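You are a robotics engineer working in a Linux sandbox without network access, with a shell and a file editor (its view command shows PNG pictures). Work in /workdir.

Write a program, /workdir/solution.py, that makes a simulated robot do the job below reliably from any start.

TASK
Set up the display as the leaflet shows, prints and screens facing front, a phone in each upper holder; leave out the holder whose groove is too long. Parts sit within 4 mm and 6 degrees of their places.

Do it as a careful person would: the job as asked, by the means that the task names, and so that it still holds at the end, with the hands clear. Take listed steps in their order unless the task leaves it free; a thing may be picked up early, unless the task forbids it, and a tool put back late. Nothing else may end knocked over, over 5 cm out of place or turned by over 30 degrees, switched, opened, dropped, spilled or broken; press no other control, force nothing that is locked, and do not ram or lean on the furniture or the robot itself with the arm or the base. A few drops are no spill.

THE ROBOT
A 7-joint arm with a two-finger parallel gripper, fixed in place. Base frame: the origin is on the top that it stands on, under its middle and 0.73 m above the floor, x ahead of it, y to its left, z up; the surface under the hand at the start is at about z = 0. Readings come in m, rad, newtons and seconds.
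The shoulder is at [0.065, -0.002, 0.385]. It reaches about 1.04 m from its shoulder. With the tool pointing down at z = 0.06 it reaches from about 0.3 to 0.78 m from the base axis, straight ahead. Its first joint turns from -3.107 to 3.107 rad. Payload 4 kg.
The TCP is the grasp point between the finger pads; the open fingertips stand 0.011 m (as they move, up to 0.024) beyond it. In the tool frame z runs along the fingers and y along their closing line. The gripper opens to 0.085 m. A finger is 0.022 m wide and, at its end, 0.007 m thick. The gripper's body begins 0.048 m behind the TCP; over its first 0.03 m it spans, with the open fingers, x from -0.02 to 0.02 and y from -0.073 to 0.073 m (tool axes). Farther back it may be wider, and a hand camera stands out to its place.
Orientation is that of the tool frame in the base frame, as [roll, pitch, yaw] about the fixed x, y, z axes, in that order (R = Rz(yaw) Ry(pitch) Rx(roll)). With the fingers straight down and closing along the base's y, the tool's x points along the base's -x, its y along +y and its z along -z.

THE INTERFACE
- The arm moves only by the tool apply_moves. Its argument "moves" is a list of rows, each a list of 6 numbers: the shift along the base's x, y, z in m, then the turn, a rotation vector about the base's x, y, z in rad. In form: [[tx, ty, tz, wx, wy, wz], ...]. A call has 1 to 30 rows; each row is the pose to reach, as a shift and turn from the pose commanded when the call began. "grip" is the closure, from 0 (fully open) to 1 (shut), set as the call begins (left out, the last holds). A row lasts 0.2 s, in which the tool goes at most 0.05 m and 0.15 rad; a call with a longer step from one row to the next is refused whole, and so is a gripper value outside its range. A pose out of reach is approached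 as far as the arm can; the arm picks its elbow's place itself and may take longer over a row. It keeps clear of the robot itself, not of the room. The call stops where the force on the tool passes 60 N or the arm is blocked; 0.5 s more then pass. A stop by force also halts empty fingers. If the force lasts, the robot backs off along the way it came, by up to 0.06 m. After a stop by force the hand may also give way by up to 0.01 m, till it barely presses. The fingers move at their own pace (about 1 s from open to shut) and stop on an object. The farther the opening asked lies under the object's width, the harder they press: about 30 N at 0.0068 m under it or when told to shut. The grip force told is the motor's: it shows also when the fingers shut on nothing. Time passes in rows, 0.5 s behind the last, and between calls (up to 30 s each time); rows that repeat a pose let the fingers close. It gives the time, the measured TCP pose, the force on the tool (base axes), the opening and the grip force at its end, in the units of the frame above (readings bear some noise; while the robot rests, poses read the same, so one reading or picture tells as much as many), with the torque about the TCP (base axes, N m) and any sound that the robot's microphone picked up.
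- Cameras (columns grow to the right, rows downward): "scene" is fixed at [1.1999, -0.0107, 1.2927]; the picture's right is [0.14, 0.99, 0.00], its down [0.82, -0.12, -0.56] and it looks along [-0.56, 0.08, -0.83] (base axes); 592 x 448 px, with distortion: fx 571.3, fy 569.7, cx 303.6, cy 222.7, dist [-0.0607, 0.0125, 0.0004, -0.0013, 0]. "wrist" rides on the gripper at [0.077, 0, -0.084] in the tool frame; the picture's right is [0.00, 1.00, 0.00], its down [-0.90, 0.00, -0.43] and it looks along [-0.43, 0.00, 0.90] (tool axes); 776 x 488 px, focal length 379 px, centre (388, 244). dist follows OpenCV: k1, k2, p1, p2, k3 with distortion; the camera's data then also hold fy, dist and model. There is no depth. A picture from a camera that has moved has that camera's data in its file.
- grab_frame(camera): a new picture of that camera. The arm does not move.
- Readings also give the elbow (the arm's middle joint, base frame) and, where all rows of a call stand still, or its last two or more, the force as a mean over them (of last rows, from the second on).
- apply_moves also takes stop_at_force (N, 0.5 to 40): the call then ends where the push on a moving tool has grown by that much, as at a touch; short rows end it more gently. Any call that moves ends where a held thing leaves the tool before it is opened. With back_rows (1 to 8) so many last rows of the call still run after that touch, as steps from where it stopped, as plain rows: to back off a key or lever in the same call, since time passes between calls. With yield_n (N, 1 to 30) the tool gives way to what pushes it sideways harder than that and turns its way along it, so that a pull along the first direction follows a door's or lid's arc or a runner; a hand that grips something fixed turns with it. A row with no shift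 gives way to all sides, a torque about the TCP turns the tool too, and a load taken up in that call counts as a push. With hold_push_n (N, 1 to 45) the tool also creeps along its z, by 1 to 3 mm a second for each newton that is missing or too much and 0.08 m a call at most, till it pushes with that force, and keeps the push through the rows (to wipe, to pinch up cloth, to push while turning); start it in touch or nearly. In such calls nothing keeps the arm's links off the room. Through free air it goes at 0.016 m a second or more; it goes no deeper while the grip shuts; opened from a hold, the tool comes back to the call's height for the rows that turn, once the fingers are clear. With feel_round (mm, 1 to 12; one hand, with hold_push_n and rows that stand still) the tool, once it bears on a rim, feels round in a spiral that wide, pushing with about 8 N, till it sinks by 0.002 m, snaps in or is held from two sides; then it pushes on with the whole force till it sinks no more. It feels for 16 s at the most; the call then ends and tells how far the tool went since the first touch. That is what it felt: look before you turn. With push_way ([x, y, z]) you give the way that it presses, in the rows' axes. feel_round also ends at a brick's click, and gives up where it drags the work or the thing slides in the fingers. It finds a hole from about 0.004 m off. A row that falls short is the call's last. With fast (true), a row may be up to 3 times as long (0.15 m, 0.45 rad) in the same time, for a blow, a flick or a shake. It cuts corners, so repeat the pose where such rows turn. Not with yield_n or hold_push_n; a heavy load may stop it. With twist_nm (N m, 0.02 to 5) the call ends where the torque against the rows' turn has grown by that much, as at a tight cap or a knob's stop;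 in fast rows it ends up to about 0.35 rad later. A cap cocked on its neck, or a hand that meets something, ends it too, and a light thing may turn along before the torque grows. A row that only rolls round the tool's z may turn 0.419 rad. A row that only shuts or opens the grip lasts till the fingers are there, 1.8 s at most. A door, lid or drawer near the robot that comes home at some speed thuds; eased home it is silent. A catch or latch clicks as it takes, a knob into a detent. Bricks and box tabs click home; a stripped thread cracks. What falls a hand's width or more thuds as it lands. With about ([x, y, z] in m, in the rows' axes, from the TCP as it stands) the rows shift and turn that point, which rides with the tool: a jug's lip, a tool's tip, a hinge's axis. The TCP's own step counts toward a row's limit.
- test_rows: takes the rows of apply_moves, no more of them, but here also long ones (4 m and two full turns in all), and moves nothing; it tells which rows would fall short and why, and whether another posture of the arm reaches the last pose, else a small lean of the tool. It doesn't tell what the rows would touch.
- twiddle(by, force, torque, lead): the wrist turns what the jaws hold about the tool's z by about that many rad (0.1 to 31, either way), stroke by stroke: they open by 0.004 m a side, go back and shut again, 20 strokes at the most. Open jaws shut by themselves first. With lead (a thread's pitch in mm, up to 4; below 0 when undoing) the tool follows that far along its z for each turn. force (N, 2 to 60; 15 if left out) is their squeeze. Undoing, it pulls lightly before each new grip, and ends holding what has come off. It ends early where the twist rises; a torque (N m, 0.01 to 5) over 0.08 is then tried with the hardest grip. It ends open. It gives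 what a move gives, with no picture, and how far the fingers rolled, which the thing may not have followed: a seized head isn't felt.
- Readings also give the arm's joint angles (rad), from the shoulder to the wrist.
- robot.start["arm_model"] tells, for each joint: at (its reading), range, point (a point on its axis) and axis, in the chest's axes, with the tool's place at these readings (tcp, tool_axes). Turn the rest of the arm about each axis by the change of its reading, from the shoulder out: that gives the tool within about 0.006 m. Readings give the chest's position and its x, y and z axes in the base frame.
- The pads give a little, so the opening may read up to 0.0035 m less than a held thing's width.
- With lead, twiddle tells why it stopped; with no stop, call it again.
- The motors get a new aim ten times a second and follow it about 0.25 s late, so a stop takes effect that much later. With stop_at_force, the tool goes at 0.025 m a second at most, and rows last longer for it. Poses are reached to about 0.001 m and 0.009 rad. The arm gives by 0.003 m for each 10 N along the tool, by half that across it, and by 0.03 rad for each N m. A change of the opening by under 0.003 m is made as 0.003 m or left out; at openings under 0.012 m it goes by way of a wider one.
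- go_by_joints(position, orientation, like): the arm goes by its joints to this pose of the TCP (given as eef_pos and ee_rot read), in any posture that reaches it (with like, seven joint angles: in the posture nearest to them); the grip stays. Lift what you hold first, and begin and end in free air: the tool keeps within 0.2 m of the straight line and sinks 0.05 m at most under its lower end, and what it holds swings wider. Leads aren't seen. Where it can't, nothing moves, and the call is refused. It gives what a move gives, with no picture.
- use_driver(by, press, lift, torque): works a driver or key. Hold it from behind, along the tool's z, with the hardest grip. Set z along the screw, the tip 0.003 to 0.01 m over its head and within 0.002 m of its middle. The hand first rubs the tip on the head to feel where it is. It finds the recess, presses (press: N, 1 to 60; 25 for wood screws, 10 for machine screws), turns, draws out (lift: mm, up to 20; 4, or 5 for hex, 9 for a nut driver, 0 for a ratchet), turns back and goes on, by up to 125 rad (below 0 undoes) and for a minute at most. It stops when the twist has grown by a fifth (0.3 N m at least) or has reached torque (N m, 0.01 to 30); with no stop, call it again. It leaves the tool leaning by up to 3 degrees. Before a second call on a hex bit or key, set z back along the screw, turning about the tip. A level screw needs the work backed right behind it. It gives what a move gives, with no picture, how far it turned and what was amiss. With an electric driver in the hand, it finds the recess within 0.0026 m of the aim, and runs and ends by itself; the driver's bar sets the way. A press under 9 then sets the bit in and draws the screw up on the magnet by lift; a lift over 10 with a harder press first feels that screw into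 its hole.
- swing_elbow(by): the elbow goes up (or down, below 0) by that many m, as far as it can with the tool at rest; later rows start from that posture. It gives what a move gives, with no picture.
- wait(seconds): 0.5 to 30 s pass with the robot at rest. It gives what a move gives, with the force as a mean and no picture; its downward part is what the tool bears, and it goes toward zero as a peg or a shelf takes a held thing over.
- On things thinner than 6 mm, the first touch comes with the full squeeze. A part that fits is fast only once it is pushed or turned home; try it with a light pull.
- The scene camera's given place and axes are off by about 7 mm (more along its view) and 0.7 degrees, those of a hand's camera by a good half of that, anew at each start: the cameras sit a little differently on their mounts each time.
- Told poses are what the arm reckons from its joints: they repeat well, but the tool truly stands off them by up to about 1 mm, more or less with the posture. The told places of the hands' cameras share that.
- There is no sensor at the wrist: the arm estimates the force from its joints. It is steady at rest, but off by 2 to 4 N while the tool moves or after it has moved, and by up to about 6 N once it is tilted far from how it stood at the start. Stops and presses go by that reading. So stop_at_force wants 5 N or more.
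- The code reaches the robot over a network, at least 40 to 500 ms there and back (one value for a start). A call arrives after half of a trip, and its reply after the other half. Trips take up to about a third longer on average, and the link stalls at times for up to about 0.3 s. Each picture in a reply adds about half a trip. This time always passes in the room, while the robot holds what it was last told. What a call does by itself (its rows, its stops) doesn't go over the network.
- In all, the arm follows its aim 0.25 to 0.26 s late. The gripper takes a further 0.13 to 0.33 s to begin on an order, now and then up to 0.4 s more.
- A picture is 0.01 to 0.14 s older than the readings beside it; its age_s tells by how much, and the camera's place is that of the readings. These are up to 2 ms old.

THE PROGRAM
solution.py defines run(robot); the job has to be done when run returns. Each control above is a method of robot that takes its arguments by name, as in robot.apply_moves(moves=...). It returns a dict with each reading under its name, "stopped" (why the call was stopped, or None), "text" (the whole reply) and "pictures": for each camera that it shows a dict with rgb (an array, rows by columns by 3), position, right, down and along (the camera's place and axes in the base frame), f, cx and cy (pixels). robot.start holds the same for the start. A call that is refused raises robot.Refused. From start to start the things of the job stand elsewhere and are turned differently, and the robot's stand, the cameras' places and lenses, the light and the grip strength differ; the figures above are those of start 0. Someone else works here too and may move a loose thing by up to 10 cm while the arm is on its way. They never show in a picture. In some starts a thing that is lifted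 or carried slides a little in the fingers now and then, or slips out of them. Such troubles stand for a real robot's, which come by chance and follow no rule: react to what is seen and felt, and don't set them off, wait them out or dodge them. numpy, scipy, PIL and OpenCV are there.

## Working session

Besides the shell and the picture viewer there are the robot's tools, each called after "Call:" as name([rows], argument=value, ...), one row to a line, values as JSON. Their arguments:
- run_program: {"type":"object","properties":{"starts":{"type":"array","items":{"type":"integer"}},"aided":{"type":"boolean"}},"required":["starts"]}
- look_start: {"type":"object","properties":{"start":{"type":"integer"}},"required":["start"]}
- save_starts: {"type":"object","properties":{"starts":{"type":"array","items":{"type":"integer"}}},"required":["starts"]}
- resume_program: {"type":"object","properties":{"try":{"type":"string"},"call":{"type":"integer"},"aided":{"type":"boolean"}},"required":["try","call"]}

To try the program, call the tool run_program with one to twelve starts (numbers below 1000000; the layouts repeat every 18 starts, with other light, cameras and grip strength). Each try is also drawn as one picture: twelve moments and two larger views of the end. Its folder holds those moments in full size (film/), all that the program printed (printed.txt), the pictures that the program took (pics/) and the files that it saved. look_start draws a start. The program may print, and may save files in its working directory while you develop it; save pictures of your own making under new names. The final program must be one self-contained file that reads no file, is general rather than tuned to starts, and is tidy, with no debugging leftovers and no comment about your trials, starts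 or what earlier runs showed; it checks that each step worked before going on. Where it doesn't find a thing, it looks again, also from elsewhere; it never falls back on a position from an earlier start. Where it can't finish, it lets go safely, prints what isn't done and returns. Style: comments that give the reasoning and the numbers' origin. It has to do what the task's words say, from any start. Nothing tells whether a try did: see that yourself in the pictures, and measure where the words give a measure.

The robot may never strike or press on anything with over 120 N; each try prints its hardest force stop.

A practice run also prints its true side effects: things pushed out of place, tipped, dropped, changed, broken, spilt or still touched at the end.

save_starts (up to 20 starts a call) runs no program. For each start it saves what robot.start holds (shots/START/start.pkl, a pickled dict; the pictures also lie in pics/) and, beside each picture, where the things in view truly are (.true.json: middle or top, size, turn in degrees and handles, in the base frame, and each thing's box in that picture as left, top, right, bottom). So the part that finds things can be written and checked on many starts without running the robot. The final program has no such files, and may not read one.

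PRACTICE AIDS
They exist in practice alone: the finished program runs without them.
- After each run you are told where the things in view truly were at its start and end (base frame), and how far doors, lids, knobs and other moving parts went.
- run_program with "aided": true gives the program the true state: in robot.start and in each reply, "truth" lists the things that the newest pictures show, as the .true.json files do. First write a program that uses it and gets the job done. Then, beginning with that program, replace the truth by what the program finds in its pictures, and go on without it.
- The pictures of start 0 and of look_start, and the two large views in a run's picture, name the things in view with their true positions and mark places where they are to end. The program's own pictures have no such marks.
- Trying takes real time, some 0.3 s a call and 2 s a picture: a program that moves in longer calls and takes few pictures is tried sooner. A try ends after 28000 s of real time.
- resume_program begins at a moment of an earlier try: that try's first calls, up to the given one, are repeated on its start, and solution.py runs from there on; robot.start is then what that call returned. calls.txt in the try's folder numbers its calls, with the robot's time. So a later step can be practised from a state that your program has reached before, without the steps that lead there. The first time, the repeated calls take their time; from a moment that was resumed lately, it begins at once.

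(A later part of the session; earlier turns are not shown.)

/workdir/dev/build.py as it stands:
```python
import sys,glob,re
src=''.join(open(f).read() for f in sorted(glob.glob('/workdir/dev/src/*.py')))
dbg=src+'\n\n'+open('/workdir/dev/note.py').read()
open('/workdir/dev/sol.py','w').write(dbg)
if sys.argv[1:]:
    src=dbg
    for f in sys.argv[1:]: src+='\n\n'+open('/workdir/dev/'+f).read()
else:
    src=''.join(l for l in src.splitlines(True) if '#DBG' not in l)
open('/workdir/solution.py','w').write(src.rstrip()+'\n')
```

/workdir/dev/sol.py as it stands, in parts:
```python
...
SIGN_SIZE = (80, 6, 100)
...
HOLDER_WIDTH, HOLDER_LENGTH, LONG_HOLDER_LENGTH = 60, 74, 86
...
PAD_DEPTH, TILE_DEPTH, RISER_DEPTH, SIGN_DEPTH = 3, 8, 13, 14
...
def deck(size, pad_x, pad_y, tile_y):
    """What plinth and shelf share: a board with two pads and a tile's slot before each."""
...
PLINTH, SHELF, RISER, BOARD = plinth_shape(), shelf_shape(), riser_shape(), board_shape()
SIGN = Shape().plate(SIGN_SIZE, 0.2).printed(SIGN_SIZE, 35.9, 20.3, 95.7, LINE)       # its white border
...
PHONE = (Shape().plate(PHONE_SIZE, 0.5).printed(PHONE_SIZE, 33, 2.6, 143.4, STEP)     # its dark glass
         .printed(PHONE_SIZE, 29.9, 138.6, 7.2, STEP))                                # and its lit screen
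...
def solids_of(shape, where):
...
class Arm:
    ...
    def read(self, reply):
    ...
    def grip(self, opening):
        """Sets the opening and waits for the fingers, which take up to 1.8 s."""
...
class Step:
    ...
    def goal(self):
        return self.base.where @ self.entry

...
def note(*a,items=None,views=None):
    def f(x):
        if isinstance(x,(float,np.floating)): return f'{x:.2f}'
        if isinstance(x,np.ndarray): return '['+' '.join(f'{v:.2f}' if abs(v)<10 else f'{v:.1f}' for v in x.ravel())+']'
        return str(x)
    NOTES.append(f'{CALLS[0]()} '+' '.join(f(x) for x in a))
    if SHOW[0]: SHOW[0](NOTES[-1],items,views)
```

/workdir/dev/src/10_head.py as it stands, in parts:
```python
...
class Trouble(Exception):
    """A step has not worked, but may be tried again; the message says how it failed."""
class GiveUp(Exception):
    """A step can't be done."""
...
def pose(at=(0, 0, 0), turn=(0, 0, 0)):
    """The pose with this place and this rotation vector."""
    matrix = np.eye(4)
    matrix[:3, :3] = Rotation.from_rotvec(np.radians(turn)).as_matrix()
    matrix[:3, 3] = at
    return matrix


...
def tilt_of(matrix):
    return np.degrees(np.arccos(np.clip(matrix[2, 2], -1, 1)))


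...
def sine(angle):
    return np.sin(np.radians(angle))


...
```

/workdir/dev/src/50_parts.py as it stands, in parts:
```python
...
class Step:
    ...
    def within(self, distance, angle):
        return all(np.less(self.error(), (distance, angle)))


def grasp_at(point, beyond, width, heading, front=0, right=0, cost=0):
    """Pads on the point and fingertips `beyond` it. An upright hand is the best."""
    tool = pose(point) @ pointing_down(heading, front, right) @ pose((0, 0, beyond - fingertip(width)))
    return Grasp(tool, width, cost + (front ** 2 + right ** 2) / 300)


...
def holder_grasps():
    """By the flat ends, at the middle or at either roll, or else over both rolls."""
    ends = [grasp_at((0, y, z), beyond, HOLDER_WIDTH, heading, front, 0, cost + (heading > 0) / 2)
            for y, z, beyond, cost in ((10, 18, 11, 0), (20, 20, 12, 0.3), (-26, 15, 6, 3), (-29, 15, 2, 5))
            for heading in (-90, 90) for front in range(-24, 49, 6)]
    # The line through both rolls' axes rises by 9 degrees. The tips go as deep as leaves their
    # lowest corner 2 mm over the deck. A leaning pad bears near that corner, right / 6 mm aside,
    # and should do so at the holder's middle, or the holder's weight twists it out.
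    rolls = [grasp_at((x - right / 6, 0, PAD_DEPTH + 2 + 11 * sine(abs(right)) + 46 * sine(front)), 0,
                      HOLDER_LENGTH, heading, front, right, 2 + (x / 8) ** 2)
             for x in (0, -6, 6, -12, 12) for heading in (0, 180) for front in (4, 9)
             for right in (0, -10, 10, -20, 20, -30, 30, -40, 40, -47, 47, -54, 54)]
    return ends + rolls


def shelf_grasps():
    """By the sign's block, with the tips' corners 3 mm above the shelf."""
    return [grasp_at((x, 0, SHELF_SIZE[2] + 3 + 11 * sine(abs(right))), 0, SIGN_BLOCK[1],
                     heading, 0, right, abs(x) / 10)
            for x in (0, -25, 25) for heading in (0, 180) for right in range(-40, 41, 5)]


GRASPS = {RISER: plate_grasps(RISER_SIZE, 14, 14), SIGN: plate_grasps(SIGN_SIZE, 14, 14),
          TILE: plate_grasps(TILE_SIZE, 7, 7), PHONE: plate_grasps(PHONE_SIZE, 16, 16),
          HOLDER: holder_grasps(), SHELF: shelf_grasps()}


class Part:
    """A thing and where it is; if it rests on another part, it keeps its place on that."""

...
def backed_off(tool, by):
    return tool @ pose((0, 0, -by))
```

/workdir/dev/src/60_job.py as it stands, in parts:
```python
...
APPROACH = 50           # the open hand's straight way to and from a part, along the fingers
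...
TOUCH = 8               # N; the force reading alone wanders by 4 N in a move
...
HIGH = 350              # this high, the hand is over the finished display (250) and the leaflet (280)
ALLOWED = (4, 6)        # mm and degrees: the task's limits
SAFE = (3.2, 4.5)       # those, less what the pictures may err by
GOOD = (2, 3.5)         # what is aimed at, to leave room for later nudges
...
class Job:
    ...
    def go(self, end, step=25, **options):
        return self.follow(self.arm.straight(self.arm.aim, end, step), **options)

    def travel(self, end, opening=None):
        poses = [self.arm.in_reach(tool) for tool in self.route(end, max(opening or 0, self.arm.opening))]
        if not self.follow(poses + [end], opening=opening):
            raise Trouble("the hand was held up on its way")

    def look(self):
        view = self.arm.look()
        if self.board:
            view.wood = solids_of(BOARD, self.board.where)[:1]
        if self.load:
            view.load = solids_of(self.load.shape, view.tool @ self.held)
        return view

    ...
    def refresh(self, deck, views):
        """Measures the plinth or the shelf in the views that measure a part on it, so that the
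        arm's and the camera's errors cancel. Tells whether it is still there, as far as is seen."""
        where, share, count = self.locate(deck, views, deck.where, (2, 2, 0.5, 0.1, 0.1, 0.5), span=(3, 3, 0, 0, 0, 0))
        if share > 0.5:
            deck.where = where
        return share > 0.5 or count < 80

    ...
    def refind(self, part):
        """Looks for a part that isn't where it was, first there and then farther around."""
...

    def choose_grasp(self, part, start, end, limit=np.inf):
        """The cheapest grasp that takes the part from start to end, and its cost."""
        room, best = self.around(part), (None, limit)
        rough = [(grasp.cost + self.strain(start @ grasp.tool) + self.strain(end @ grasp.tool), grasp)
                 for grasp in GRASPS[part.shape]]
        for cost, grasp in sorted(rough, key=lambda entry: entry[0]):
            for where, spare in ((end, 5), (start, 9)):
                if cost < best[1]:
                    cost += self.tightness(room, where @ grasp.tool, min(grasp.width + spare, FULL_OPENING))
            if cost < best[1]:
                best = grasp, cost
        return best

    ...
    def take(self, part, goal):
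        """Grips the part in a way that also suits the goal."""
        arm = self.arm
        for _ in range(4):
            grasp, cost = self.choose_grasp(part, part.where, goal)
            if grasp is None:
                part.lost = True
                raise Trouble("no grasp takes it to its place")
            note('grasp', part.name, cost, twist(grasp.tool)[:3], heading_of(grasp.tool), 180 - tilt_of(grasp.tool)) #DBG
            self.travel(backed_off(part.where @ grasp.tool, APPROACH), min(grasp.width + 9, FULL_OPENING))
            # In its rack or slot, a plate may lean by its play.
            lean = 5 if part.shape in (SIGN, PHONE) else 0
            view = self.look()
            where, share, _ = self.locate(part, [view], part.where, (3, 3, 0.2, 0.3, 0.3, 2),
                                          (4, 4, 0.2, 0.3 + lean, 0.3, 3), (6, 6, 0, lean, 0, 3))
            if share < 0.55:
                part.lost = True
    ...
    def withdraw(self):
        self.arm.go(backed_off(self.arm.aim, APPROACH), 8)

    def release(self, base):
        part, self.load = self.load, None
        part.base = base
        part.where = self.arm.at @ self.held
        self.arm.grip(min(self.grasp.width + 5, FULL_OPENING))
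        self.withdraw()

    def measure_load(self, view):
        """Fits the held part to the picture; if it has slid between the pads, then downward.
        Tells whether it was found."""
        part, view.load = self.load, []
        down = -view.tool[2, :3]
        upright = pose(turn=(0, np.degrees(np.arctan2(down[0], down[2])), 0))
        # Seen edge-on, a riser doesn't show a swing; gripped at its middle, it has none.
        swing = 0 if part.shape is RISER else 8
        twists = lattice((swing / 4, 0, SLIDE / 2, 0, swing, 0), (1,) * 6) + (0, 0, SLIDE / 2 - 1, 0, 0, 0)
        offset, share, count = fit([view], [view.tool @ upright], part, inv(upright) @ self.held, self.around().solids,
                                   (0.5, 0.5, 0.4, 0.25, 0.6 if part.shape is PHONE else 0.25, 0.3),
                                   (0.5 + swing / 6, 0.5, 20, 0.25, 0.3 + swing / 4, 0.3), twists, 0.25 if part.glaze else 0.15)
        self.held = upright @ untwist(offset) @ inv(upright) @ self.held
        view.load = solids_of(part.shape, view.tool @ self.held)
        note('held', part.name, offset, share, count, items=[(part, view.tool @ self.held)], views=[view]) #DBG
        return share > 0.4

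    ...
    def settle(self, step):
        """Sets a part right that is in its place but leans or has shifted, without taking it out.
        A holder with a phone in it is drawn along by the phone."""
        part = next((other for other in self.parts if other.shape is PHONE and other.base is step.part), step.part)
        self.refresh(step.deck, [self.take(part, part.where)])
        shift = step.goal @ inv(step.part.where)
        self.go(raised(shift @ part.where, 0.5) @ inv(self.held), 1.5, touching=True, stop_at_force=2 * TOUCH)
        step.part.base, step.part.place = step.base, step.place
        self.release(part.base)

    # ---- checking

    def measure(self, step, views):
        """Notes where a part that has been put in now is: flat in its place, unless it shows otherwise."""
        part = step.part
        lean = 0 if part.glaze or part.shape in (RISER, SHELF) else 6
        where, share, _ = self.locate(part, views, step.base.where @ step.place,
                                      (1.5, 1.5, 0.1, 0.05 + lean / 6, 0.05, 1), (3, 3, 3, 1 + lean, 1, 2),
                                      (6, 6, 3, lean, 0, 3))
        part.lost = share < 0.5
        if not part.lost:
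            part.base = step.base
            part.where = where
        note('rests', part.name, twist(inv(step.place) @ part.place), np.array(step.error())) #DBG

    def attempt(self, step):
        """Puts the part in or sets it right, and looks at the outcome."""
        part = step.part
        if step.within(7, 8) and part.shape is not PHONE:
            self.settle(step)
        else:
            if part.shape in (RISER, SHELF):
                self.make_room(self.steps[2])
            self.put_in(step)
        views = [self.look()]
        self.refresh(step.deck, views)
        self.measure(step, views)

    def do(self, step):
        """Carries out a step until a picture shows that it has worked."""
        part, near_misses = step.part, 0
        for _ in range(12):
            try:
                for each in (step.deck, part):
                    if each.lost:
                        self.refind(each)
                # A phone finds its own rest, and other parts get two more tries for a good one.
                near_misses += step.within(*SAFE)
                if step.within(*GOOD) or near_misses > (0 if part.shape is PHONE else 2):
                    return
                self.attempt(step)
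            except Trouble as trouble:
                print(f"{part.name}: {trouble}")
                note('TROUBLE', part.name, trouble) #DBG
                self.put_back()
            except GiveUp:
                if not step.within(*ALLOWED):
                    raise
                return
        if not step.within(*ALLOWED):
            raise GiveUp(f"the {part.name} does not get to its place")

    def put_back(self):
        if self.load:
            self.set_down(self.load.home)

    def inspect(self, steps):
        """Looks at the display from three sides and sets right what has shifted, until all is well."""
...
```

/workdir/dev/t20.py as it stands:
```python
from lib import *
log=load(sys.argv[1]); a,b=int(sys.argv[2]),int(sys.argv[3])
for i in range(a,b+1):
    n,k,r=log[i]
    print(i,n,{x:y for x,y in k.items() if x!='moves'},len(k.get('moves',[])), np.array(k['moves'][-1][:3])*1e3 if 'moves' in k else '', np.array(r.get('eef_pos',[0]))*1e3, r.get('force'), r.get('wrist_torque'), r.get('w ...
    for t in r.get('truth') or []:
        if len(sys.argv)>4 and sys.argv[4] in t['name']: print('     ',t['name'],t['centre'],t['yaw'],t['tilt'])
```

```bash
cd /workdir/dev; python3 - <<'E'
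p='src/50_parts.py'; s=open(p).read()
a=s.index("    # The line through both rolls' axes rises"); b=s.index("    return ends + rolls")
s=s[:a]+'''    # The line through both rolls' axes rises by 9 degrees. Leaning by half of that, the pads
    # reach well round both rolls while the front tip's lowest corner stays 2 mm over the deck.
    # A pad that leans sideways bears right / 6 mm aside; that should be at the holder's middle,
    # or the holder's weight twists it out.
    rolls = [grasp_at((x - right / 6, 0, PAD_DEPTH + 2 + 46 * sine(4) + 11 * sine(abs(right))), 0,
                      HOLDER_LENGTH, heading, 4, right, 2 + (x / 8) ** 2)
             for x in (0, -6, 6, -12, 12) for heading in (0, 180) for right in range(-55, 56, 5)]
'''+s[b:]
open(p,'w').write(s)
E
python3 build.py hook.py
(python3 offplan.py 0 1 2 3 4 5 6 7 8 > /tmp/o1 & python3 offplan.py 9 10 11 12 13 14 15 16 17 > /tmp/o2; wait); cat /tmp/o1 /tmp/o2 | sed 's/w60 y10 h-90 f-0 r0/std/g'
```

```text
0 y 4.2 w74 y0 h179 f4 r-10 x0 | p 1.3 w60 y20 h-90 f-0 r0 | w 0.0 std | r 0.0 std
1 y 7.4 w74 y0 h180 f4 r-0 x-12 | p 2.1 w60 y20 h-90 f-0 r0 | w 0.0 std | r 0.0 std
2 y 2.4 w74 y0 h179 f4 r-10 x0 | p 1.4 w60 y20 h-90 f-0 r0 | w 0.0 std | r 0.0 std
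3 y 7.4 w74 y0 h180 f4 r-0 x-12 | p 2.0 w60 y20 h-90 f-0 r0 | w 0.0 std | r 0.0 std
4 y 3.9 w74 y0 h179 f4 r-10 x0 | p 10.3 w74 y0 h-177 f3 r35 x0 | w 0.0 std | r 0.0 std
5 y 6.5 w74 y0 h179 f4 r-15 x0 | p 4.6 w74 y0 h2 f4 r25 x0 | w 0.0 std | r 2.0 std
6 y 4.2 w74 y0 h179 f4 r-10 x0 | p 0.8 w60 y20 h-90 f-0 r0 | w 0.0 std | r 0.0 std
7 y 4.2 w74 y0 h179 f4 r-10 x0 | p 2.4 w74 y0 h1 f4 r10 x0 | w 0.0 std | r 0.0 std
8 y 4.2 w74 y0 h179 f4 r-10 x0 | p 0.8 w60 y20 h-90 f-0 r0 | w 0.0 std | r 0.0 std
9 y 3.9 w74 y0 h179 f4 r-10 x0 | p Rinf>12.1 w74 y0 h-177 f3 r40 x6 | w 0.0 std | r 0.0 std
10 y 4.3 w74 y0 h179 f4 r-10 x0 | p 2.4 w74 y0 h1 f4 r10 x0 | w 0.0 std | r 0.0 std
11 y 0.8 w60 y20 h-90 f-0 r0 | p 2.4 w74 y0 h1 f4 r10 x0 | w 0.0 std | r 0.0 std
12 y 7.0 w74 y0 h180 f4 r-0 x-12 | p 2.4 w74 y0 h1 f4 r10 x0 | w 0.0 std | r 0.9 w60 y11 h-90 f6 r0
13 y 4.2 w74 y0 h179 f4 r-10 x0 | p 0.8 w60 y20 h-90 f-0 r0 | w 0.0 std | r 0.0 std
14 y 2.4 w74 y0 h179 f4 r-10 x0 | p 1.7 w60 y20 h-90 f-0 r0 | w 0.0 std | r 0.0 std
15 y 7.5 w74 y0 h-1 f4 r-15 x0 | p 4.5 w74 y0 h2 f4 r25 x0 | w 0.0 std | r 0.0 std
16 y 2.4 w74 y0 h179 f4 r-10 x0 | p 1.8 w60 y20 h-90 f-0 r0 | w 0.0 std | r 0.0 std
17 y 3.9 w74 y0 h179 f4 r-10 x0 | p 13.9 w74 y0 h-176 f3 r45 x0 | w 0.0 std | r 0.0 std
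```

```bash
cd /workdir/dev; grep " sign\|gripped\|down" ../runs/033_start51/notes.txt | awk '$1>=84 && $1<=185' | cut -c1-140; python3 t20.py 033_start51 104 128 "green sign" | cut -c1-170
```

```text
87 grasp sign 1.04 [-0.00 0.31 84.5] -90.00 12.00
90 fit sign [-0.87 0.67 0.03 -0.04 -0.05 0.18] 1.00 190
94 gripped 79.90 [1.30 0.50 -0.60] [-0.19 0.48 -0.64 -0.31 0.15 0.33]
96 held sign [0.38 0.03 -0.05 0.22 0.01 -0.07] 0.98 272
98 held sign [0.06 0.02 -0.05 0.04 -0.01 0.00] 0.99 272
100 held sign [-0.02 0.01 0.04 0.00 0.12 0.00] 0.98 272
103 down [0.00 0.00 0.00] [0.49 -0.26 0.67] [0.17 0.01 0.01] [0.10 0.70 -0.20]
107 fit sign [0.58 0.28 -0.07 2.71 -0.05 0.05] 1.00 234
107 rests sign [0.58 0.28 -0.07 2.71 -0.05 0.05] [2.16 2.71]
107 grasp sign 0.48 [-0.00 0.31 84.5] -90.00 12.00
109 fit sign [0.22 0.18 0.05 -0.05 0.03 -0.10] 1.00 234
113 gripped 79.90 [0.70 -0.20 -0.10] [0.13 -0.09 -0.18 0.18 -0.08 0.00]
118 fit sign [-0.10 -0.60 0.09 -5.62 -0.02 0.19] 0.99 234
118 rests sign [-0.10 -0.60 0.09 -5.62 -0.02 0.19] [4.28 5.62]
118 grasp sign 1.92 [-0.00 0.61 84.6] -90.00 24.00
120 fit sign [-0.16 0.45 0.14 0.03 -0.01 -0.17] 1.00 234
124 gripped 79.90 [0.00 0.50 -0.10] [-0.06 -0.34 -0.50 0.27 0.19 -0.08]
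129 fit sign [0.06 -0.67 0.27 -5.66 -0.00 0.15] 1.00 234
129 rests sign [0.06 -0.67 0.27 -5.66 -0.00 0.15] [4.26 5.67]
129 grasp sign 1.92 [-0.00 0.61 84.6] -90.00 24.00
131 fit sign [-0.02 -0.14 -0.07 0.08 0.04 -0.09] 1.00 234
135 gripped 79.90 [1.30 1.10 -0.40] [0.20 0.34 0.01 -0.20 -0.23 0.02]
140 fit sign [0.22 0.78 0.14 5.01 0.03 -0.04] 0.99 234
140 rests sign [0.22 0.78 0.14 5.01 0.03 -0.04] [3.59 5.01]
140 grasp sign 0.48 [-0.00 0.31 84.5] -90.00 12.00
142 fit sign [0.30 0.12 0.02 0.08 -0.01 0.17] 0.99 234
146 gripped 79.90 [0.00 0.90 -1.00] [0.72 0.10 -0.70 -0.03 0.20 0.09]
151 fit sign [0.08 0.75 -0.02 4.93 -0.01 0.04] 1.00 234
151 rests sign [0.08 0.75 -0.02 4.93 -0.01 0.04] [3.55 4.93]
151 grasp sign 0.48 [-0.00 0.31 84.5] -90.00 12.00
153 fit sign [0.23 0.04 0.06 0.01 -0.00 -0.11] 0.99 234
157 gripped 79.90 [-0.30 1.20 -0.50] [-0.08 -0.17 -0.20 -0.02 0.03 -0.11]
162 fit sign [0.36 -0.54 0.08 -5.61 -0.03 -0.05] 0.98 234
162 rests sign [0.36 -0.54 0.08 -5.61 -0.03 -0.05] [4.36 5.61]
162 grasp sign 1.92 [-0.00 0.61 84.6] -90.00 24.00
164 fit sign [-0.08 -0.08 0.03 0.00 -0.01 0.20] 0.99 234
168 gripped 79.90 [1.00 0.20 -0.80] [0.02 0.12 -0.33 0.33 0.10 -0.16]
173 fit sign [0.45 -0.66 0.24 -5.65 -0.01 0.23] 1.00 234
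173 rests sign [0.45 -0.66 0.24 -5.65 -0.01 0.23] [4.28 5.66]
173 grasp sign 1.92 [-0.00 0.61 84.6] -90.00 24.00
175 fit sign [0.08 0.21 -0.02 0.09 0.01 -0.35] 1.00 234
179 gripped 79.90 [0.20 0.50 -1.10] [0.63 -0.20 -0.51 0.05 -0.07 0.20]
184 fit sign [-0.47 0.53 0.00 -0.26 -0.00 0.16] 1.00 234
184 rests sign [-0.47 0.53 0.00 -0.26 -0.00 0.16] [0.89 0.30]
104 apply_moves {'grip': 0.0} 1 [0. 0. 0.] [229.6 -24.6 200.3] [0.1, 0.7, -0.6] [-0.17, 0.04, -0.06] 0.0851 251.0 
      green sign [0.232, -0.025, 0.165] 90.0 3
105 apply_moves {} 1 [0. 0. 0.] [229.6 -24.6 200.3] [0.2, 0.7, -0.5] [-0.17, 0.06, -0.07] 0.0851 252.0 
      green sign [0.232, -0.025, 0.165] 90.0 3
106 apply_moves {} 7 [10.62  0.21 48.86] [239.5 -24.6 248.9] [0.6, 0.7, -0.7] [-0.14, 0.15, -0.12] 0.0851 254.2 
      green sign [0.232, -0.025, 0.165] 90.0 3
107 grab_frame {'camera': 'wrist'} 0  [0.] None None None None 
      green sign [0.232, -0.025, 0.165] 90.0 3
108 apply_moves {'grip': 0.0} 2 [ 6.15 -0.18 -1.17] [246.  -24.8 247.5] [0.5, 0.2, -0.7] [-0.16, 0.25, 0.0] 0.0851 256.7 
      green sign [0.232, -0.025, 0.165] 90.0 3
109 grab_frame {'camera': 'wrist'} 0  [0.] None None None None 
      green sign [0.232, -0.025, 0.165] 90.0 3
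110 apply_moves {} 1 [-2.84  0.34 -9.42] [242.5 -24.7 238.8] [0.7, 0.4, -0.5] [-0.03, 0.27, -0.03] 0.0851 258.2 
      green sign [0.232, -0.025, 0.165] 90.0 3
111 apply_moves {'stop_at_force': 8} 11 [ -9.79   0.16 -38.97] [233.  -24.1 199.3] [0.6, -0.2, -0.4] [0.09, 0.25, 0.04] 0.0851 261.2 
      green sign [0.232, -0.025, 0.165] 90.0 3
112 apply_moves {'grip': 0.15294117647058825} 1 [0. 0. 0.] [233.2 -24.3 199.7] [0.6, -0.2, -0.1] [0.08, 0.24, 0.04] 0.0799 263.1 
      green sign [0.232, -0.025, 0.165] 90.0 3
113 apply_moves {} 1 [0. 0. 0.] [233.2 -24.3 199.7] [0.7, -0.2, -0.1] [0.07, 0.28, 0.03] 0.0799 264.1 
      green sign [0.232, -0.025, 0.165] 90.0 3
114 apply_moves {'stop_at_force': 16} 3 [-3.56 -0.65  0.72] [229.7 -25.3 199.8] [-0.2, 0.6, -0.8] [-0.03, 0.2, -0.11] 0.0799 265.9 
      green sign [0.23, -0.026, 0.165] 90.0 0
115 apply_moves {'grip': 0.0} 1 [0. 0. 0.] [229.6 -25.3 199.8] [-0.2, 0.8, -0.8] [-0.05, 0.19, -0.11] 0.0851 267.3 
      green sign [0.226, -0.025, 0.165] 90.0 4
116 apply_moves {} 1 [0. 0. 0.] [229.6 -25.3 199.8] [-0.2, 0.7, -0.9] [-0.08, 0.17, -0.12] 0.0851 268.3 
      green sign [0.225, -0.025, 0.165] 90.0 5
117 apply_moves {} 7 [10.39  0.01 48.91] [240.3 -25.  249.6] [0.8, 0.0, -0.7] [0.0, 0.3, -0.2] 0.0851 270.5 
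      green sign [0.225, -0.025, 0.165] 90.0 5
118 grab_frame {'camera': 'wrist'} 0  [0.] None None None None 
      green sign [0.225, -0.025, 0.165] 90.0 5
119 apply_moves {'grip': 0.0} 3 [-2.6   0.15 -2.57] [237.8 -25.6 246.6] [0.0, 0.9, -0.9] [-0.17, 0.21, -0.04] 0.0851 273.2 
      green sign [0.225, -0.025, 0.165] 90.0 5
120 grab_frame {'camera': 'wrist'} 0  [0.] None None None None 
      green sign [0.225, -0.025, 0.165] 90.0 5
121 apply_moves {} 1 [-3.7   0.17 -9.32] [233.9 -24.6 236.7] [0.0, 0.4, -1.7] [-0.14, 0.18, 0.08] 0.0851 274.8 
      green sign [0.225, -0.025, 0.165] 90.0 5
122 apply_moves {'stop_at_force': 8} 10 [-12.61  -0.23 -37.62] [221.3 -24.7 199.5] [-0.1, 0.1, 0.1] [-0.04, 0.13, 0.0] 0.0851 277.5 
      green sign [0.225, -0.025, 0.165] 90.0 5
123 apply_moves {'grip': 0.15294117647058825} 1 [0. 0. 0.] [221.4 -24.7 199.9] [-0.1, 0.6, 0.1] [-0.05, 0.13, 0.02] 0.0799 280.0 
      green sign [0.225, -0.025, 0.165] 90.0 5
124 apply_moves {} 1 [0. 0. 0.] [221.4 -24.7 199.9] [0.0, 0.5, -0.1] [-0.1, 0.15, -0.03] 0.0799 281.0 
      green sign [0.225, -0.025, 0.165] 90.0 5
125 apply_moves {'stop_at_force': 16} 6 [ 7.91 -0.05  0.89] [229.3 -25.2 200.2] [0.6, 0.1, -1.2] [-0.2, 0.25, 0.0] 0.0799 283.4 
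      green sign [0.23, -0.025, 0.165] 90.0 0
126 apply_moves {'grip': 0.0} 1 [0. 0. 0.] [229.2 -25.2 200.1] [0.4, 0.9, -2.4] [-0.29, 0.31, 0.03] 0.0851 284.6 
      green sign [0.226, -0.025, 0.165] 90.0 4
127 apply_moves {} 1 [0. 0. 0.] [229.2 -25.2 200.2] [0.3, 0.7, -2.5] [-0.27, 0.31, 0.01] 0.0851 285.5 
      green sign [0.225, -0.025, 0.165] 90.0 5
128 apply_moves {} 7 [20.36  0.03 45.67] [249.6 -24.5 246.4] [0.8, 1.2, -1.5] [-0.35, 0.5, -0.05] 0.0851 287.7 
      green sign [0.225, -0.025, 0.165] 90.0 5
```

```bash
cd /workdir/runs; for f in 02[4-9]_*/notes.txt 03*/notes.txt; do r=$(grep "rests sign" $f | awk '{gsub(/[][]/,""); printf "%s:%.1f ", $1, $7}'); g=$(grep -m1 "grasp sign" $f | awk '{print $NF}'); [ -n "$r" ] && echo "${f%/*} lean $g  $r"; done; grep -h "rests.*tile" 02[4-9]_*/notes.txt 03*/notes.txt | awk '{gsub(/[][]/,""); t=$9; if (t<0) t=-t; h[int(t)]++} END{for(k in h) print k, h[k]}' | sort -n
```

```text
024_start10 lean 0.00  171:-0.1 329:-0.3 
024_start12 lean 0.00  293:5.3 304:-0.2 470:-0.5 489:-0.5 
024_start3 lean 0.00  108:-0.1 267:-0.1 
026_start12 lean 0.00  111:-0.2 294:-0.3 313:-0.4 372:-0.5 411:-0.4 428:-0.4 533:-0.2 
026_start22 lean 12.00  106:-0.1 283:-0.3 289:-0.2 295:-0.3 301:-0.2 348:-0.5 
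026_start27 lean 12.00  106:-0.0 294:0.2 441:0.3 546:0.1 
026_start35 lean 12.00  106:-0.1 283:-0.3 342:-0.2 403:-0.4 508:-0.3 668:-0.3 
028_start12 lean 0.00  111:-0.2 297:-0.1 346:-0.1 
028_start19 lean 0.00  112:-0.2 283:-0.1 332:-0.1 
028_start23 lean 12.00  171:-0.3 342:-0.1 392:-0.2 
028_start24 lean 0.00  102:-0.3 314:-0.1 364:-0.1 381:-0.2 
028_start26 lean 0.00  102:5.3 113:-0.1 283:-0.3 312:-0.1 361:-0.2 389:-0.2 406:-0.2 
029_start20 lean 0.00  140:-0.1 
029_start33 lean 18.00  146:-0.3 
030_start20 lean 0.00  102:-3.4 113:-0.2 376:-0.1 
030_start33 lean 18.00  107:-0.3 
033_start37 lean 0.00  112:-0.4 279:-0.1 328:-0.2 345:-0.2 
033_start41 lean 12.00  105:-0.2 295:-0.2 345:-0.2 
033_start45 lean 6.00  106:-0.0 299:0.1 349:0.0 
033_start50 lean 0.00  112:-0.1 335:-0.0 384:-0.1 
033_start51 lean 12.00  107:2.7 118:-5.6 129:-5.7 140:5.0 151:4.9 162:-5.6 173:-5.7 184:-0.3 386:-0.1 436:-0.1 453:-0.1 
033_start53 lean 6.00  106:-0.1 365:-0.0 396:0.0 451:0.0 
0 239
1 49
2 1
3 3
```

```bash
cd /workdir/dev; python3 - <<'E'
p='src/60_job.py'; s=open(p).read()
def rep(a,b,n=1):
    global s
    assert s.count(a)==n,(a,s.count(a))
    s=s.replace(a,b)
rep('''                part.lost = True
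                raise Trouble("no grasp takes it to its place")
''','''                raise GiveUp(f"no grasp takes the {part.name} to its place")
''')
a=s.index('    def do(self, step):'); b=s.index('    def put_back(self):')
s=s[:a]+'''    def do(self, step):
        """Carries out a step until a picture shows that it has worked. The job goes on if the
        part is at least near its place, for the last look may find it right after all."""
        part, near_misses, dead_end = step.part, 0, False
        for _ in range(12):
            try:
                self.put_back()
                for each in (step.deck, part):
                    if each.lost:
                        self.refind(each)
                # A phone finds its own rest, and other parts get two more tries for a good one.
                near_misses += step.within(*SAFE)
                if step.within(*GOOD) or near_misses > (0 if part.shape is PHONE else 2):
                    return
                self.attempt(step)
            except Trouble as trouble:
                print(f"{part.name}: {trouble}")
                note('TROUBLE', part.name, trouble) #DBG
            except GiveUp:
                note('TROUBLE giveup', part.name) #DBG
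                if step.within(*NEAR) and not self.load:
                    return
                if dead_end:
                    raise
                dead_end = part.lost = True     # things may have been moved: look again
        if self.load or not step.within(*NEAR):
            raise GiveUp(f"the {part.name} does not get to its place")

'''+s[b:]
rep('''        if step.within(7, 8) and part.shape is not PHONE:
            self.settle(step)
''','''        if step.within(*NEAR) and part.shape is SIGN and tilt_of(part.where) > 2:
            self.straighten(step)
        elif step.within(*NEAR) and part.shape is not PHONE:
            self.settle(step)
''')
rep("ALLOWED = (4, 6)        # mm and degrees: the task's limits\n","NEAR = (7, 8)           # mm and degrees: a part this near its place is in its slot or on its pad\nALLOWED = (4, 6)        # the task's limits\n")
rep('''    # ---- checking
''','''    def straighten(self, step):
        """Stands the sign up when it leans in its slot. Let go from a grip it may tip again, so
        the fingers only close in on its faces, till it falls back on its foot."""
        pinch, _ = self.choose_grasp(step.part, step.goal, step.goal, among=SIGN_PINCHES)
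        if pinch is None:
            return self.settle(step)
        self.travel(backed_off(step.goal @ pinch.tool, APPROACH), pinch.width)
        if self.go(step.goal @ pinch.tool, 4, stop_at_force=TOUCH):
            self.arm.grip(SIGN_SIZE[1] + 3)
            self.arm.grip(pinch.width)
        self.withdraw()

    # ---- checking
''')
rep("def choose_grasp(self, part, start, end, limit=np.inf):","def choose_grasp(self, part, start, end, limit=np.inf, among=None):")
rep("for grasp in GRASPS[part.shape]]","for grasp in among or GRASPS[part.shape]]")
rep('''        lean = 0 if part.glaze or part.shape in (RISER, SHELF) else 6
''','''        lean = 0 if part.glaze or part.shape in (RISER, SHELF) else 6
        rise = 0 if part.glaze else 3       # a holder can only be up if it is off sideways, too
''')
rep('''(3, 3, 3, 1 + lean, 1, 2),
                                      (6, 6, 3, lean, 0, 3))''','''
                                      (3, 3, 0.2 + rise, 1 + lean, 1, 2), (6, 6, rise, lean, 0, 3))''')
s=s.replace("0.05, 1), \n","0.05, 1),\n")
open(p,'w').write(s)
p='src/50_parts.py'; s=open(p).read()
rep('''HOLDER: holder_grasps(), SHELF: shelf_grasps()}
''','''HOLDER: holder_grasps(), SHELF: shelf_grasps()}
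# Astride the sign's top, which is up to 10 mm off when it leans.
SIGN_PINCHES = [grasp_at((0, 0, SIGN_SIZE[2] - 10), 4, 36, heading, 0, right)
                for heading in (0, 180) for right in range(-40, 41, 10)]
''')
open(p,'w').write(s)
E
python3 build.py hook.py; sed -n '/def measure(self/,/note/p' src/60_job.py; cat collect2.py | head -60
```

```text
    def measure(self, step, views):
        """Notes where a part that has been put in now is: flat in its place, unless it shows otherwise."""
        part = step.part
        lean = 0 if part.glaze or part.shape in (RISER, SHELF) else 6
        rise = 0 if part.glaze else 3       # a holder can only be up if it is off sideways, too
        where, share, _ = self.locate(part, views, step.base.where @ step.place,
                                      (1.5, 1.5, 0.1, 0.05 + lean / 6, 0.05, 1),
                                      (3, 3, 0.2 + rise, 1 + lean, 1, 2), (6, 6, rise, lean, 0, 3))
        part.lost = share < 0.5
        if not part.lost:
            part.base = step.base
            part.where = where
        note('rests', part.name, twist(inv(step.place) @ part.place), np.array(step.error())) #DBG
"""collect2.py RUN [stop]: replays a run and stores each measure()/measure_load() case with the truth"""
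from replay import *
SH={id(v):k for k,v in vars(sol).items() if isinstance(v,Shape)}
run=sys.argv[1]; stop=int(sys.argv[2]) if len(sys.argv)>2 else 1e9
f=Fake(load(run)); sol.CALLS[0]=lambda:f.i; cases=[]; pics={}; truth={}
_look=Job.look
def look(self):
    v=_look(self); v.index=f.i; v.opening=self.arm.opening; v.balance=self.arm.balance
    if f.i>stop: raise End('stop')
    return v
Job.look=look
def known():
    out=[]
    for n,k,r in f.log[:f.i+1]:
        for t in r.get('truth') or []: out.append(t)
    return out[-150:]
def snap_(job): return [dict(name=p.name,shape=SH[id(p.shape)],where=p.where.copy(),colour=p.colour,load=p is job.load) for p in job.parts]
def vs(views):
    for v in views: pics[v.index]=dict(p=f.log[v.index][2]['pictures']['wrist'],opening=v.opening,mount=inv(v.tool)@v.camera,balance=v.balance,truth=f.log[v.index][2].get('truth'))
    return [v.index for v in views]
_m=Job.measure
def measure(self,step,views):
    c=dict(kind='measure',run=run,i=f.i,parts=snap_(self),k=self.parts.index(step.part),base=self.parts.index(step.base),deck=self.parts.index(step.deck),place=step.place,views=vs(views),truth=known())
    _m(self,step,views); c['result']=step.part.where.copy(); cases.append(c)
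Job.measure=measure
_l=Job.measure_load
def ml(self,view):
    c=dict(kind='load',run=run,i=f.i,parts=snap_(self),k=self.parts.index(self.load),held=self.held.copy(),grasp=self.grasp.tool,views=vs([view]),truth=known())
    r=_l(self,view); c['result']=self.held.copy(); cases.append(c); return r
Job.measure_load=ml
try: sol.run(f)
except End as e: print('END',e)
import os; os.makedirs('/tmp/cases',exist_ok=True)
pickle.dump((cases,pics),open(f'/tmp/cases/{run}.pkl','wb')); print(run,len(cases),f.i)
```

```bash
cd /workdir/dev; cat > t28.py <<'E'
import glob,re,numpy as np,collections,sys
np.set_printoptions(precision=2,suppress=True)
S=collections.defaultdict(list)
for f in sorted(sum([glob.glob(f'/workdir/runs/{p}*/notes.txt') for p in sys.argv[1:]],[])):
    L=[l.replace('[','').replace(']','').split() for l in open(f)]
    for c in ('yellow','purple','white','red'):
        g=[l for l in L if l[1:4]==['grasp',c,'holder']]; r=[l for l in L if l[1:4]==['rests',c,'holder']]
        if len(r)<2: continue
        gg=[x for x in g if int(x[0])<int(r[0][0])][-1]; h=int(round(float(gg[8])/90)*90)%360
        if any(int(r[0][0])<=int(x[0])<int(r[1][0]) for x in g): 
            S[c,h,'settled'].append([float(v) for v in r[0][4:6]]); continue
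        S[c,h,''].append([float(v) for v in r[0][4:6]+r[1][4:6]])
for k in sorted(S): a=np.array(S[k]); print(k,len(a),a.mean(0),a.std(0))
E
python3 t28.py 024 026 028 030 033
```

```text
('purple', 0, '') 7 [ 0.29 -0.34  0.59 -0.55] [0.2  0.33 0.47 0.44]
('purple', 180, '') 4 [-0.1  -0.37 -0.28 -0.59] [0.39 0.29 0.11 0.61]
('purple', 180, 'settled') 1 [ 1.14 -2.22] [0. 0.]
('purple', 270, '') 6 [ 0.04 -0.32 -0.04  1.  ] [0.15 0.38 0.33 2.54]
('purple', 270, 'settled') 1 [-0.1   0.53] [0. 0.]
('red', 270, '') 16 [-0.07 -0.98 -0.36 -1.38] [0.52 0.47 0.74 0.52]
('red', 270, 'settled') 3 [-0.01 -1.65] [0.12 0.81]
('white', 270, '') 15 [-0.1  -0.91 -0.09 -1.55] [0.26 0.44 0.21 0.41]
('white', 270, 'settled') 4 [-0.27 -1.98] [0.5  0.13]
('yellow', 180, '') 19 [-1.04 -0.38 -2.   -0.57] [0.56 0.36 0.43 0.51]
```

```bash
cd /workdir/dev; python3 - <<'E'
p='src/60_job.py'; s=open(p).read()
def rep(a,b,n=1):
    global s
    assert s.count(a)==n,(a,s.count(a))
    s=s.replace(a,b)
rep('''        view.load = solids_of(part.shape, view.tool @ self.held)
''','''        if part.glaze:      # from this near, an outline puts a holder 0.8 mm too far from the camera
            self.held = pose((0.8, 0, 0)) @ self.held
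        view.load = solids_of(part.shape, view.tool @ self.held)
''')
open(p,'w').write(s)
E
cat > exp8.py <<'E'
_settle=Job.attempt
def _att(self,step):
    _settle(self,step)
    if step.part.shape is SIGN and not getattr(self,'n',0):
        self.n=1
        for k in range(4):
            self.take(step.part,step.part.where); self.go(step.goal@pose(turn=(5*(-1)**k,0,0))@inv(self.held),1.5,touching=True,stop_at_force=8); self.release(step.base)
            self.measure(step,[self.look()]); self.straighten(step); views=[self.look()]; self.refresh(step.deck,views); self.measure(step,views)
Job.attempt=_att
E
python3 build.py hook.py exp8.py
```

```text
(no output)
```

Call:
run_program(starts=[53,51,21], aided=true)

```text
start 53: the program ran to its end; ended at 1292 s after 639 calls; force stops 0; side effects: none; picture: runs/034_start53/film.png
truly, at the start (base frame, m): display riser middle [0.212, -0.38, 0.057], turned 90.0 degrees; display riser middle [0.212, -0.322, 0.057], turned 90.0 degrees; display shelf middle [0.312, -0.493, 0.029], turned 180.0 degrees; green sign middle [0.307, -0.353, 0.062], turned 90.0 degrees; dummy phone middle [0.197, 0.115, 0.085], turned 90.0 degrees; yellow phone holder middle [0.31, 0.085, 0.033], turned 0.0 degrees; yellow name tile middle [0.442, -0.393, 0.027], turned 90.0 degrees; dummy phone middle [0.197, 0.23, 0.085], turned 90.0 degrees; purple phone holder middle [0.42, 0.175, 0.033], turned 0.0 degrees; purple name tile middle [0.442, -0.318, 0.027], turned 90.0 degrees; white phone holder middle [0.42, 0.085, 0.033], turned 0.0 degrees; white name tile middle [0.382, -0.393, 0.027], turned 90.0 degrees; red phone holder middle [0.31, 0.265, 0.032], turned 0.0 degrees; red name tile middle [0.382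, -0.318, 0.027], turned 90.0 degrees; display plinth middle [0.292, -0.125, 0.021], turned 90.0 degrees; display ware board middle [0.312, -0.125, 0.021], turned 90.0 degrees
truly, at the end (base frame, m): display riser middle [0.229, -0.26, 0.061], turned 90.0 degrees; display shelf middle [0.23, -0.126, 0.112], turned 90.0 degrees; green sign middle [0.23, -0.126, 0.165], turned 90.0 degrees; dummy phone middle [0.204, -0.212, 0.179], turned 90.0 degrees; yellow phone holder middle [0.218, -0.212, 0.125], turned 0.0 degrees; yellow name tile middle [0.277, -0.211, 0.114], turned 90.0 degrees; dummy phone middle [0.202, -0.041, 0.179], turned 92.0 degrees; purple phone holder middle [0.218, -0.039, 0.125], turned 2.0 degrees; purple name tile middle [0.276, -0.041, 0.114], turned 90.0 degrees; white phone holder middle [0.342, -0.185, 0.048], turned -1.0 degrees; white name tile middle [0.401, -0.186, 0.037], turned 90.0 degrees; red phone holder middle [0.342, -0.065, 0.047], turned 0.0 degrees; red name tile middle [0.401, -0.066, 0.037], turned 90.0 degrees; display plinth middle [0.292, -0.125, 0.021], turned 90.0 degrees; display ware board middle [0.312, -0.125, 0.021], turned 90.0 degrees
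shelf: it is not where it was
The display is set up.

start 51: the program ran to its end; ended at 875 s after 415 calls; force stops 0; side effects: none; picture: runs/034_start51/film.png
truly, at the start (base frame, m): display riser middle [0.212, -0.28, 0.057], turned 90.0 degrees; display riser middle [0.212, -0.222, 0.057], turned 90.0 degrees; display shelf middle [0.362, -0.472, 0.028], turned -180.0 degrees; green sign middle [0.307, -0.253, 0.062], turned 90.0 degrees; dummy phone middle [0.197, 0.215, 0.085], turned 90.0 degrees; yellow phone holder middle [0.297, 0.199, 0.033], turned -119.0 degrees; yellow name tile middle [0.442, -0.293, 0.027], turned 90.0 degrees; dummy phone middle [0.197, 0.33, 0.085], turned 90.0 degrees; purple phone holder middle [0.42, 0.275, 0.033], turned 0.0 degrees; purple name tile middle [0.442, -0.218, 0.027], turned 90.0 degrees; white phone holder middle [0.42, 0.185, 0.033], turned 0.0 degrees; white name tile middle [0.382, -0.293, 0.027], turned 90.0 degrees; red phone holder middle [0.31, 0.365, 0.032], turned 0.0 degrees; red name tile middle [0.382, -0.218, 0.027], turned 90.0 degrees; display plinth middle [0.292, -0.025, 0.021], turned 90.0 degrees; display ware board middle [0.312, -0.025, 0.021], turned 90.0 degrees
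truly, at the end (base frame, m): display riser middle [0.229, -0.16, 0.061], turned 90.0 degrees; display riser middle [0.229, 0.11, 0.061], turned 90.0 degrees; display shelf middle [0.23, -0.025, 0.112], turned 90.0 degrees; green sign middle [0.23, -0.025, 0.165], turned 90.0 degrees; dummy phone middle [0.203, -0.11, 0.179], turned 91.0 degrees; yellow phone holder middle [0.218, -0.11, 0.125], turned 1.0 degrees; yellow name tile middle [0.276, -0.11, 0.114], turned 90.0 degrees; dummy phone middle [0.202, 0.061, 0.179], turned 89.0 degrees; purple phone holder middle [0.217, 0.06, 0.125], turned -1.0 degrees; purple name tile middle [0.276, 0.06, 0.114], turned 90.0 degrees; white phone holder middle [0.344, -0.084, 0.048], turned 0.0 degrees; white name tile middle [0.4, -0.085, 0.037], turned 90.0 degrees; red phone holder middle [0.341, 0.036, 0.047], turned -1.0 degrees; red name tile middle [0.4, 0.035, 0.037], turned 90.0 degrees; display plinth middle [0.292, -0.025, 0.021], turned 90.0 degrees; display ware board middle [0.312, -0.025, 0.021], turned 90.0 degrees
The display is set up.

start 21: the program ran to its end; ended at 931 s after 451 calls; force stops 0; side effects: none; picture: runs/034_start21/film.png
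truly, at the start (base frame, m): display riser middle [0.383, -0.013, 0.057], turned 135.0 degrees; display riser middle [0.342, 0.028, 0.057], turned 135.0 degrees; display shelf middle [0.564, -0.069, 0.029], turned 37.0 degrees; green sign middle [0.431, 0.074, 0.062], turned 135.0 degrees; dummy phone middle [0.023, 0.327, 0.085], turned 135.0 degrees; yellow phone holder middle [0.124, 0.385, 0.033], turned 45.0 degrees; yellow name tile middle [0.555, 0.141, 0.027], turned 135.0 degrees; dummy phone middle [-0.059, 0.408, 0.085], turned 135.0 degrees; purple phone holder middle [0.138, 0.527, 0.033], turned 45.0 degrees; purple name tile middle [0.502, 0.194, 0.027], turned 135.0 degrees; white phone holder middle [0.201, 0.463, 0.033], turned 45.0 degrees; white name tile middle [0.513, 0.098, 0.027], turned 135.0 degrees; red phone holder middle [-0.009, 0.495, 0.032], turned 139.0 degrees; red name tile middle [0.46, 0.151, 0.027], turned 135.0 degrees; display plinth middle [0.26, 0.224, 0.021], turned 135.0 degrees; display ware board middle [0.274, 0.238, 0.021], turned 135.0 degrees
truly, at the end (base frame, m): display riser middle [0.328, 0.102, 0.061], turned 134.0 degrees; display riser middle [0.139, 0.295, 0.061], turned 134.0 degrees; display shelf middle [0.234, 0.199, 0.112], turned 134.0 degrees; green sign middle [0.234, 0.199, 0.165], turned 134.0 degrees; dummy phone middle [0.275, 0.12, 0.179], turned 134.0 degrees; yellow phone holder middle [0.284, 0.13, 0.125], turned 44.0 degrees; yellow name tile middle [0.326, 0.171, 0.114], turned 134.0 degrees; dummy phone middle [0.155, 0.239, 0.179], turned 135.0 degrees; purple phone holder middle [0.165, 0.25, 0.125], turned 44.0 degrees; purple name tile middle [0.208, 0.292, 0.114], turned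 134.0 degrees; white phone holder middle [0.357, 0.236, 0.048], turned 44.0 degrees; white name tile middle [0.398, 0.275, 0.037], turned 135.0 degrees; red phone holder middle [0.272, 0.32, 0.047], turned 44.0 degrees; red name tile middle [0.314, 0.361, 0.037], turned 134.0 degrees; display plinth middle [0.278, 0.243, 0.021], turned 134.0 degrees; display ware board middle [0.274, 0.238, 0.021], turned 135.0 degrees
yellow holder: it slipped out of the fingers
The display is set up.
```

```bash
cd /workdir/dev; python3 verdict.py 034_start53 034_start51 034_start21 | grep -v "LOW ELBOW"; for s in 53 51 21; do grep "rests sign" ../runs/034_start$s/notes.txt | awk '{gsub(/[][]/,""); printf "%s:%.1f ", $1, $7}'; echo; done; grep "fit sign" ../runs/034_start51/notes.txt | awk '{printf "%s/%s ", $(NF-1), $NF}'; echo; grep "grasp\|TROUBLE\|fit shelf" ../runs/034_start53/notes.txt | cut -c1-100 | awk '$1>60 && $1<110 || /grasp/ && $1>240'; python3 events.py 034_start21 034_start53 | grep -v "sign\|dummy"
```

```text
== 034_start53 640 yellow phone holder [-2.  -1.5  0. ] yaw 0 tilt 0; yellow name tile [-1.  -2.5  0. ] yaw 0 tilt 0; dummy phone [-2. -2.  0.] yaw 0 tilt 20
    69 TROUBLE shelf it is not where it was
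== 034_start51 416 all within 2.4 mm / 2 deg
== 034_start21 452 dummy phone [-1.4 -2.4  0. ] yaw 0 tilt 20; dummy phone [-2.4  1.3  0. ] yaw 1 tilt 21
    196 STOP stopped in row 7: the held thing left the tool; the commanded pose is now the measured one
    197 TROUBLE yellow holder it slipped out of the fingers
110:-0.1 121:5.2 129:-1.4 140:-5.5 148:-0.6 159:5.2 167:-0.3 178:-5.5 186:0.5 357:-0.1 638:0.0 
107:-0.3 118:5.1 126:-1.2 137:-5.7 145:0.2 156:5.0 164:-0.8 175:-5.8 183:0.1 364:-0.1 414:-0.0 
112:-0.2 123:5.2 131:-0.7 142:-5.4 150:-0.4 161:5.1 169:0.2 180:-5.7 188:-0.7 401:-0.1 450:0.0 
0.96/190 0.98/234 1.00/234 1.00/234 0.90/98 0.99/234 0.96/234 0.77/174 1.00/234 1.00/234 0.75/118 0.99/234 0.96/234 0.71/179 0.98/645 0.99/645 
67 grasp shelf 0.75 [-6.05 -0.00 40.4] 180.00 15.00
69 fit shelf [3.41 0.22 0.13 0.07 -0.27 0.12] 0.33 255
69 TROUBLE shelf it is not where it was
71 fit shelf [-2.09 -1.01 -0.77 -0.08 -0.18 0.53] 1.00 524
71 fit shelf [2.34 -4.07 5.13 -9.77 0.12 0.31] 0.37 562
71 fit shelf [0.14 9.05 0.13 -1.63 -1.07 -5.16] 0.26 538
71 grasp shelf 0.75 [-6.05 -0.00 40.4] 180.00 15.00
73 fit shelf [1.31 0.09 0.17 -0.08 -0.03 -0.11] 0.92 225
91 fit shelf [-0.42 -0.46 -0.07 -0.01 0.04 -0.01] 0.99 247
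91 grasp sign 0.26 [-0.00 0.16 84.5] -90.00 6.00
103 fit shelf [-0.41 -0.04 -0.27 0.00 -0.05 0.07] 0.98 822
252 grasp red holder 0.00 [0.00 10.0 25.5] -90.00 0.00
273 grasp yellow name tile 0.00 [0.00 0.00 37.0] -90.00 0.00
292 grasp purple name tile 0.48 [0.00 -2.90 36.7] -90.00 12.00
312 grasp white name tile 0.00 [0.00 0.00 37.0] -90.00 0.00
332 grasp red name tile 0.76 [0.00 0.00 37.0] -90.00 0.00
357 grasp phone 1.11 [-0.00 0.14 129.6] -90.00 18.00
379 grasp phone 3.59 [-0.00 0.22 129.6] -90.00 30.00
401 grasp phone 5.51 [-0.00 0.26 129.6] -90.00 36.00
422 grasp phone 5.29 [-0.00 0.26 129.6] -90.00 36.00
443 grasp phone 5.88 [-0.00 0.29 129.7] -90.00 42.00
464 grasp phone 5.01 [-0.00 0.26 129.6] -90.00 36.00
485 grasp phone 5.27 [-0.00 0.26 129.6] -90.00 36.00
506 grasp phone 5.50 [-0.00 0.26 129.6] -90.00 36.00
527 grasp phone 5.61 [-0.00 0.26 129.6] -90.00 36.00
548 grasp phone 5.88 [-0.00 0.29 129.7] -90.00 42.00
569 grasp phone 5.88 [-0.00 0.29 129.7] -90.00 42.00
590 grasp phone 5.37 [-0.00 0.26 129.6] -90.00 36.00
611 grasp phone 5.88 [-0.00 0.29 129.7] -90.00 42.00
== 034_start21 452
  28 MOVED display plinth [260. 224.  21.] 135.0 0 -> [277. 242.  21.] 134.0 0 hand at 73 79
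  196 IN HAND yellow phone holder [ 7.8 -4.  45.8] w 66.3 z 33.0 tilt 0 0
== 034_start53 640
  68 MOVED display shelf [ 312. -493.   29.] 180.0 0 -> [ 265. -493.   29.] -180.0 0 hand at 272 97
  241 IN HAND white phone holder [3.2 0.8 4.1] w 59.2 z 86.0 tilt 0 3
  341 IN HAND red name tile [-0.5  0.4  2.4] w 48.0 z 83.0 tilt 0 0
  565 MOVED purple phone holder [217. -39. 126.] 0.0 3 -> [219. -39. 125.] 1.0 0 hand at 113 114
```

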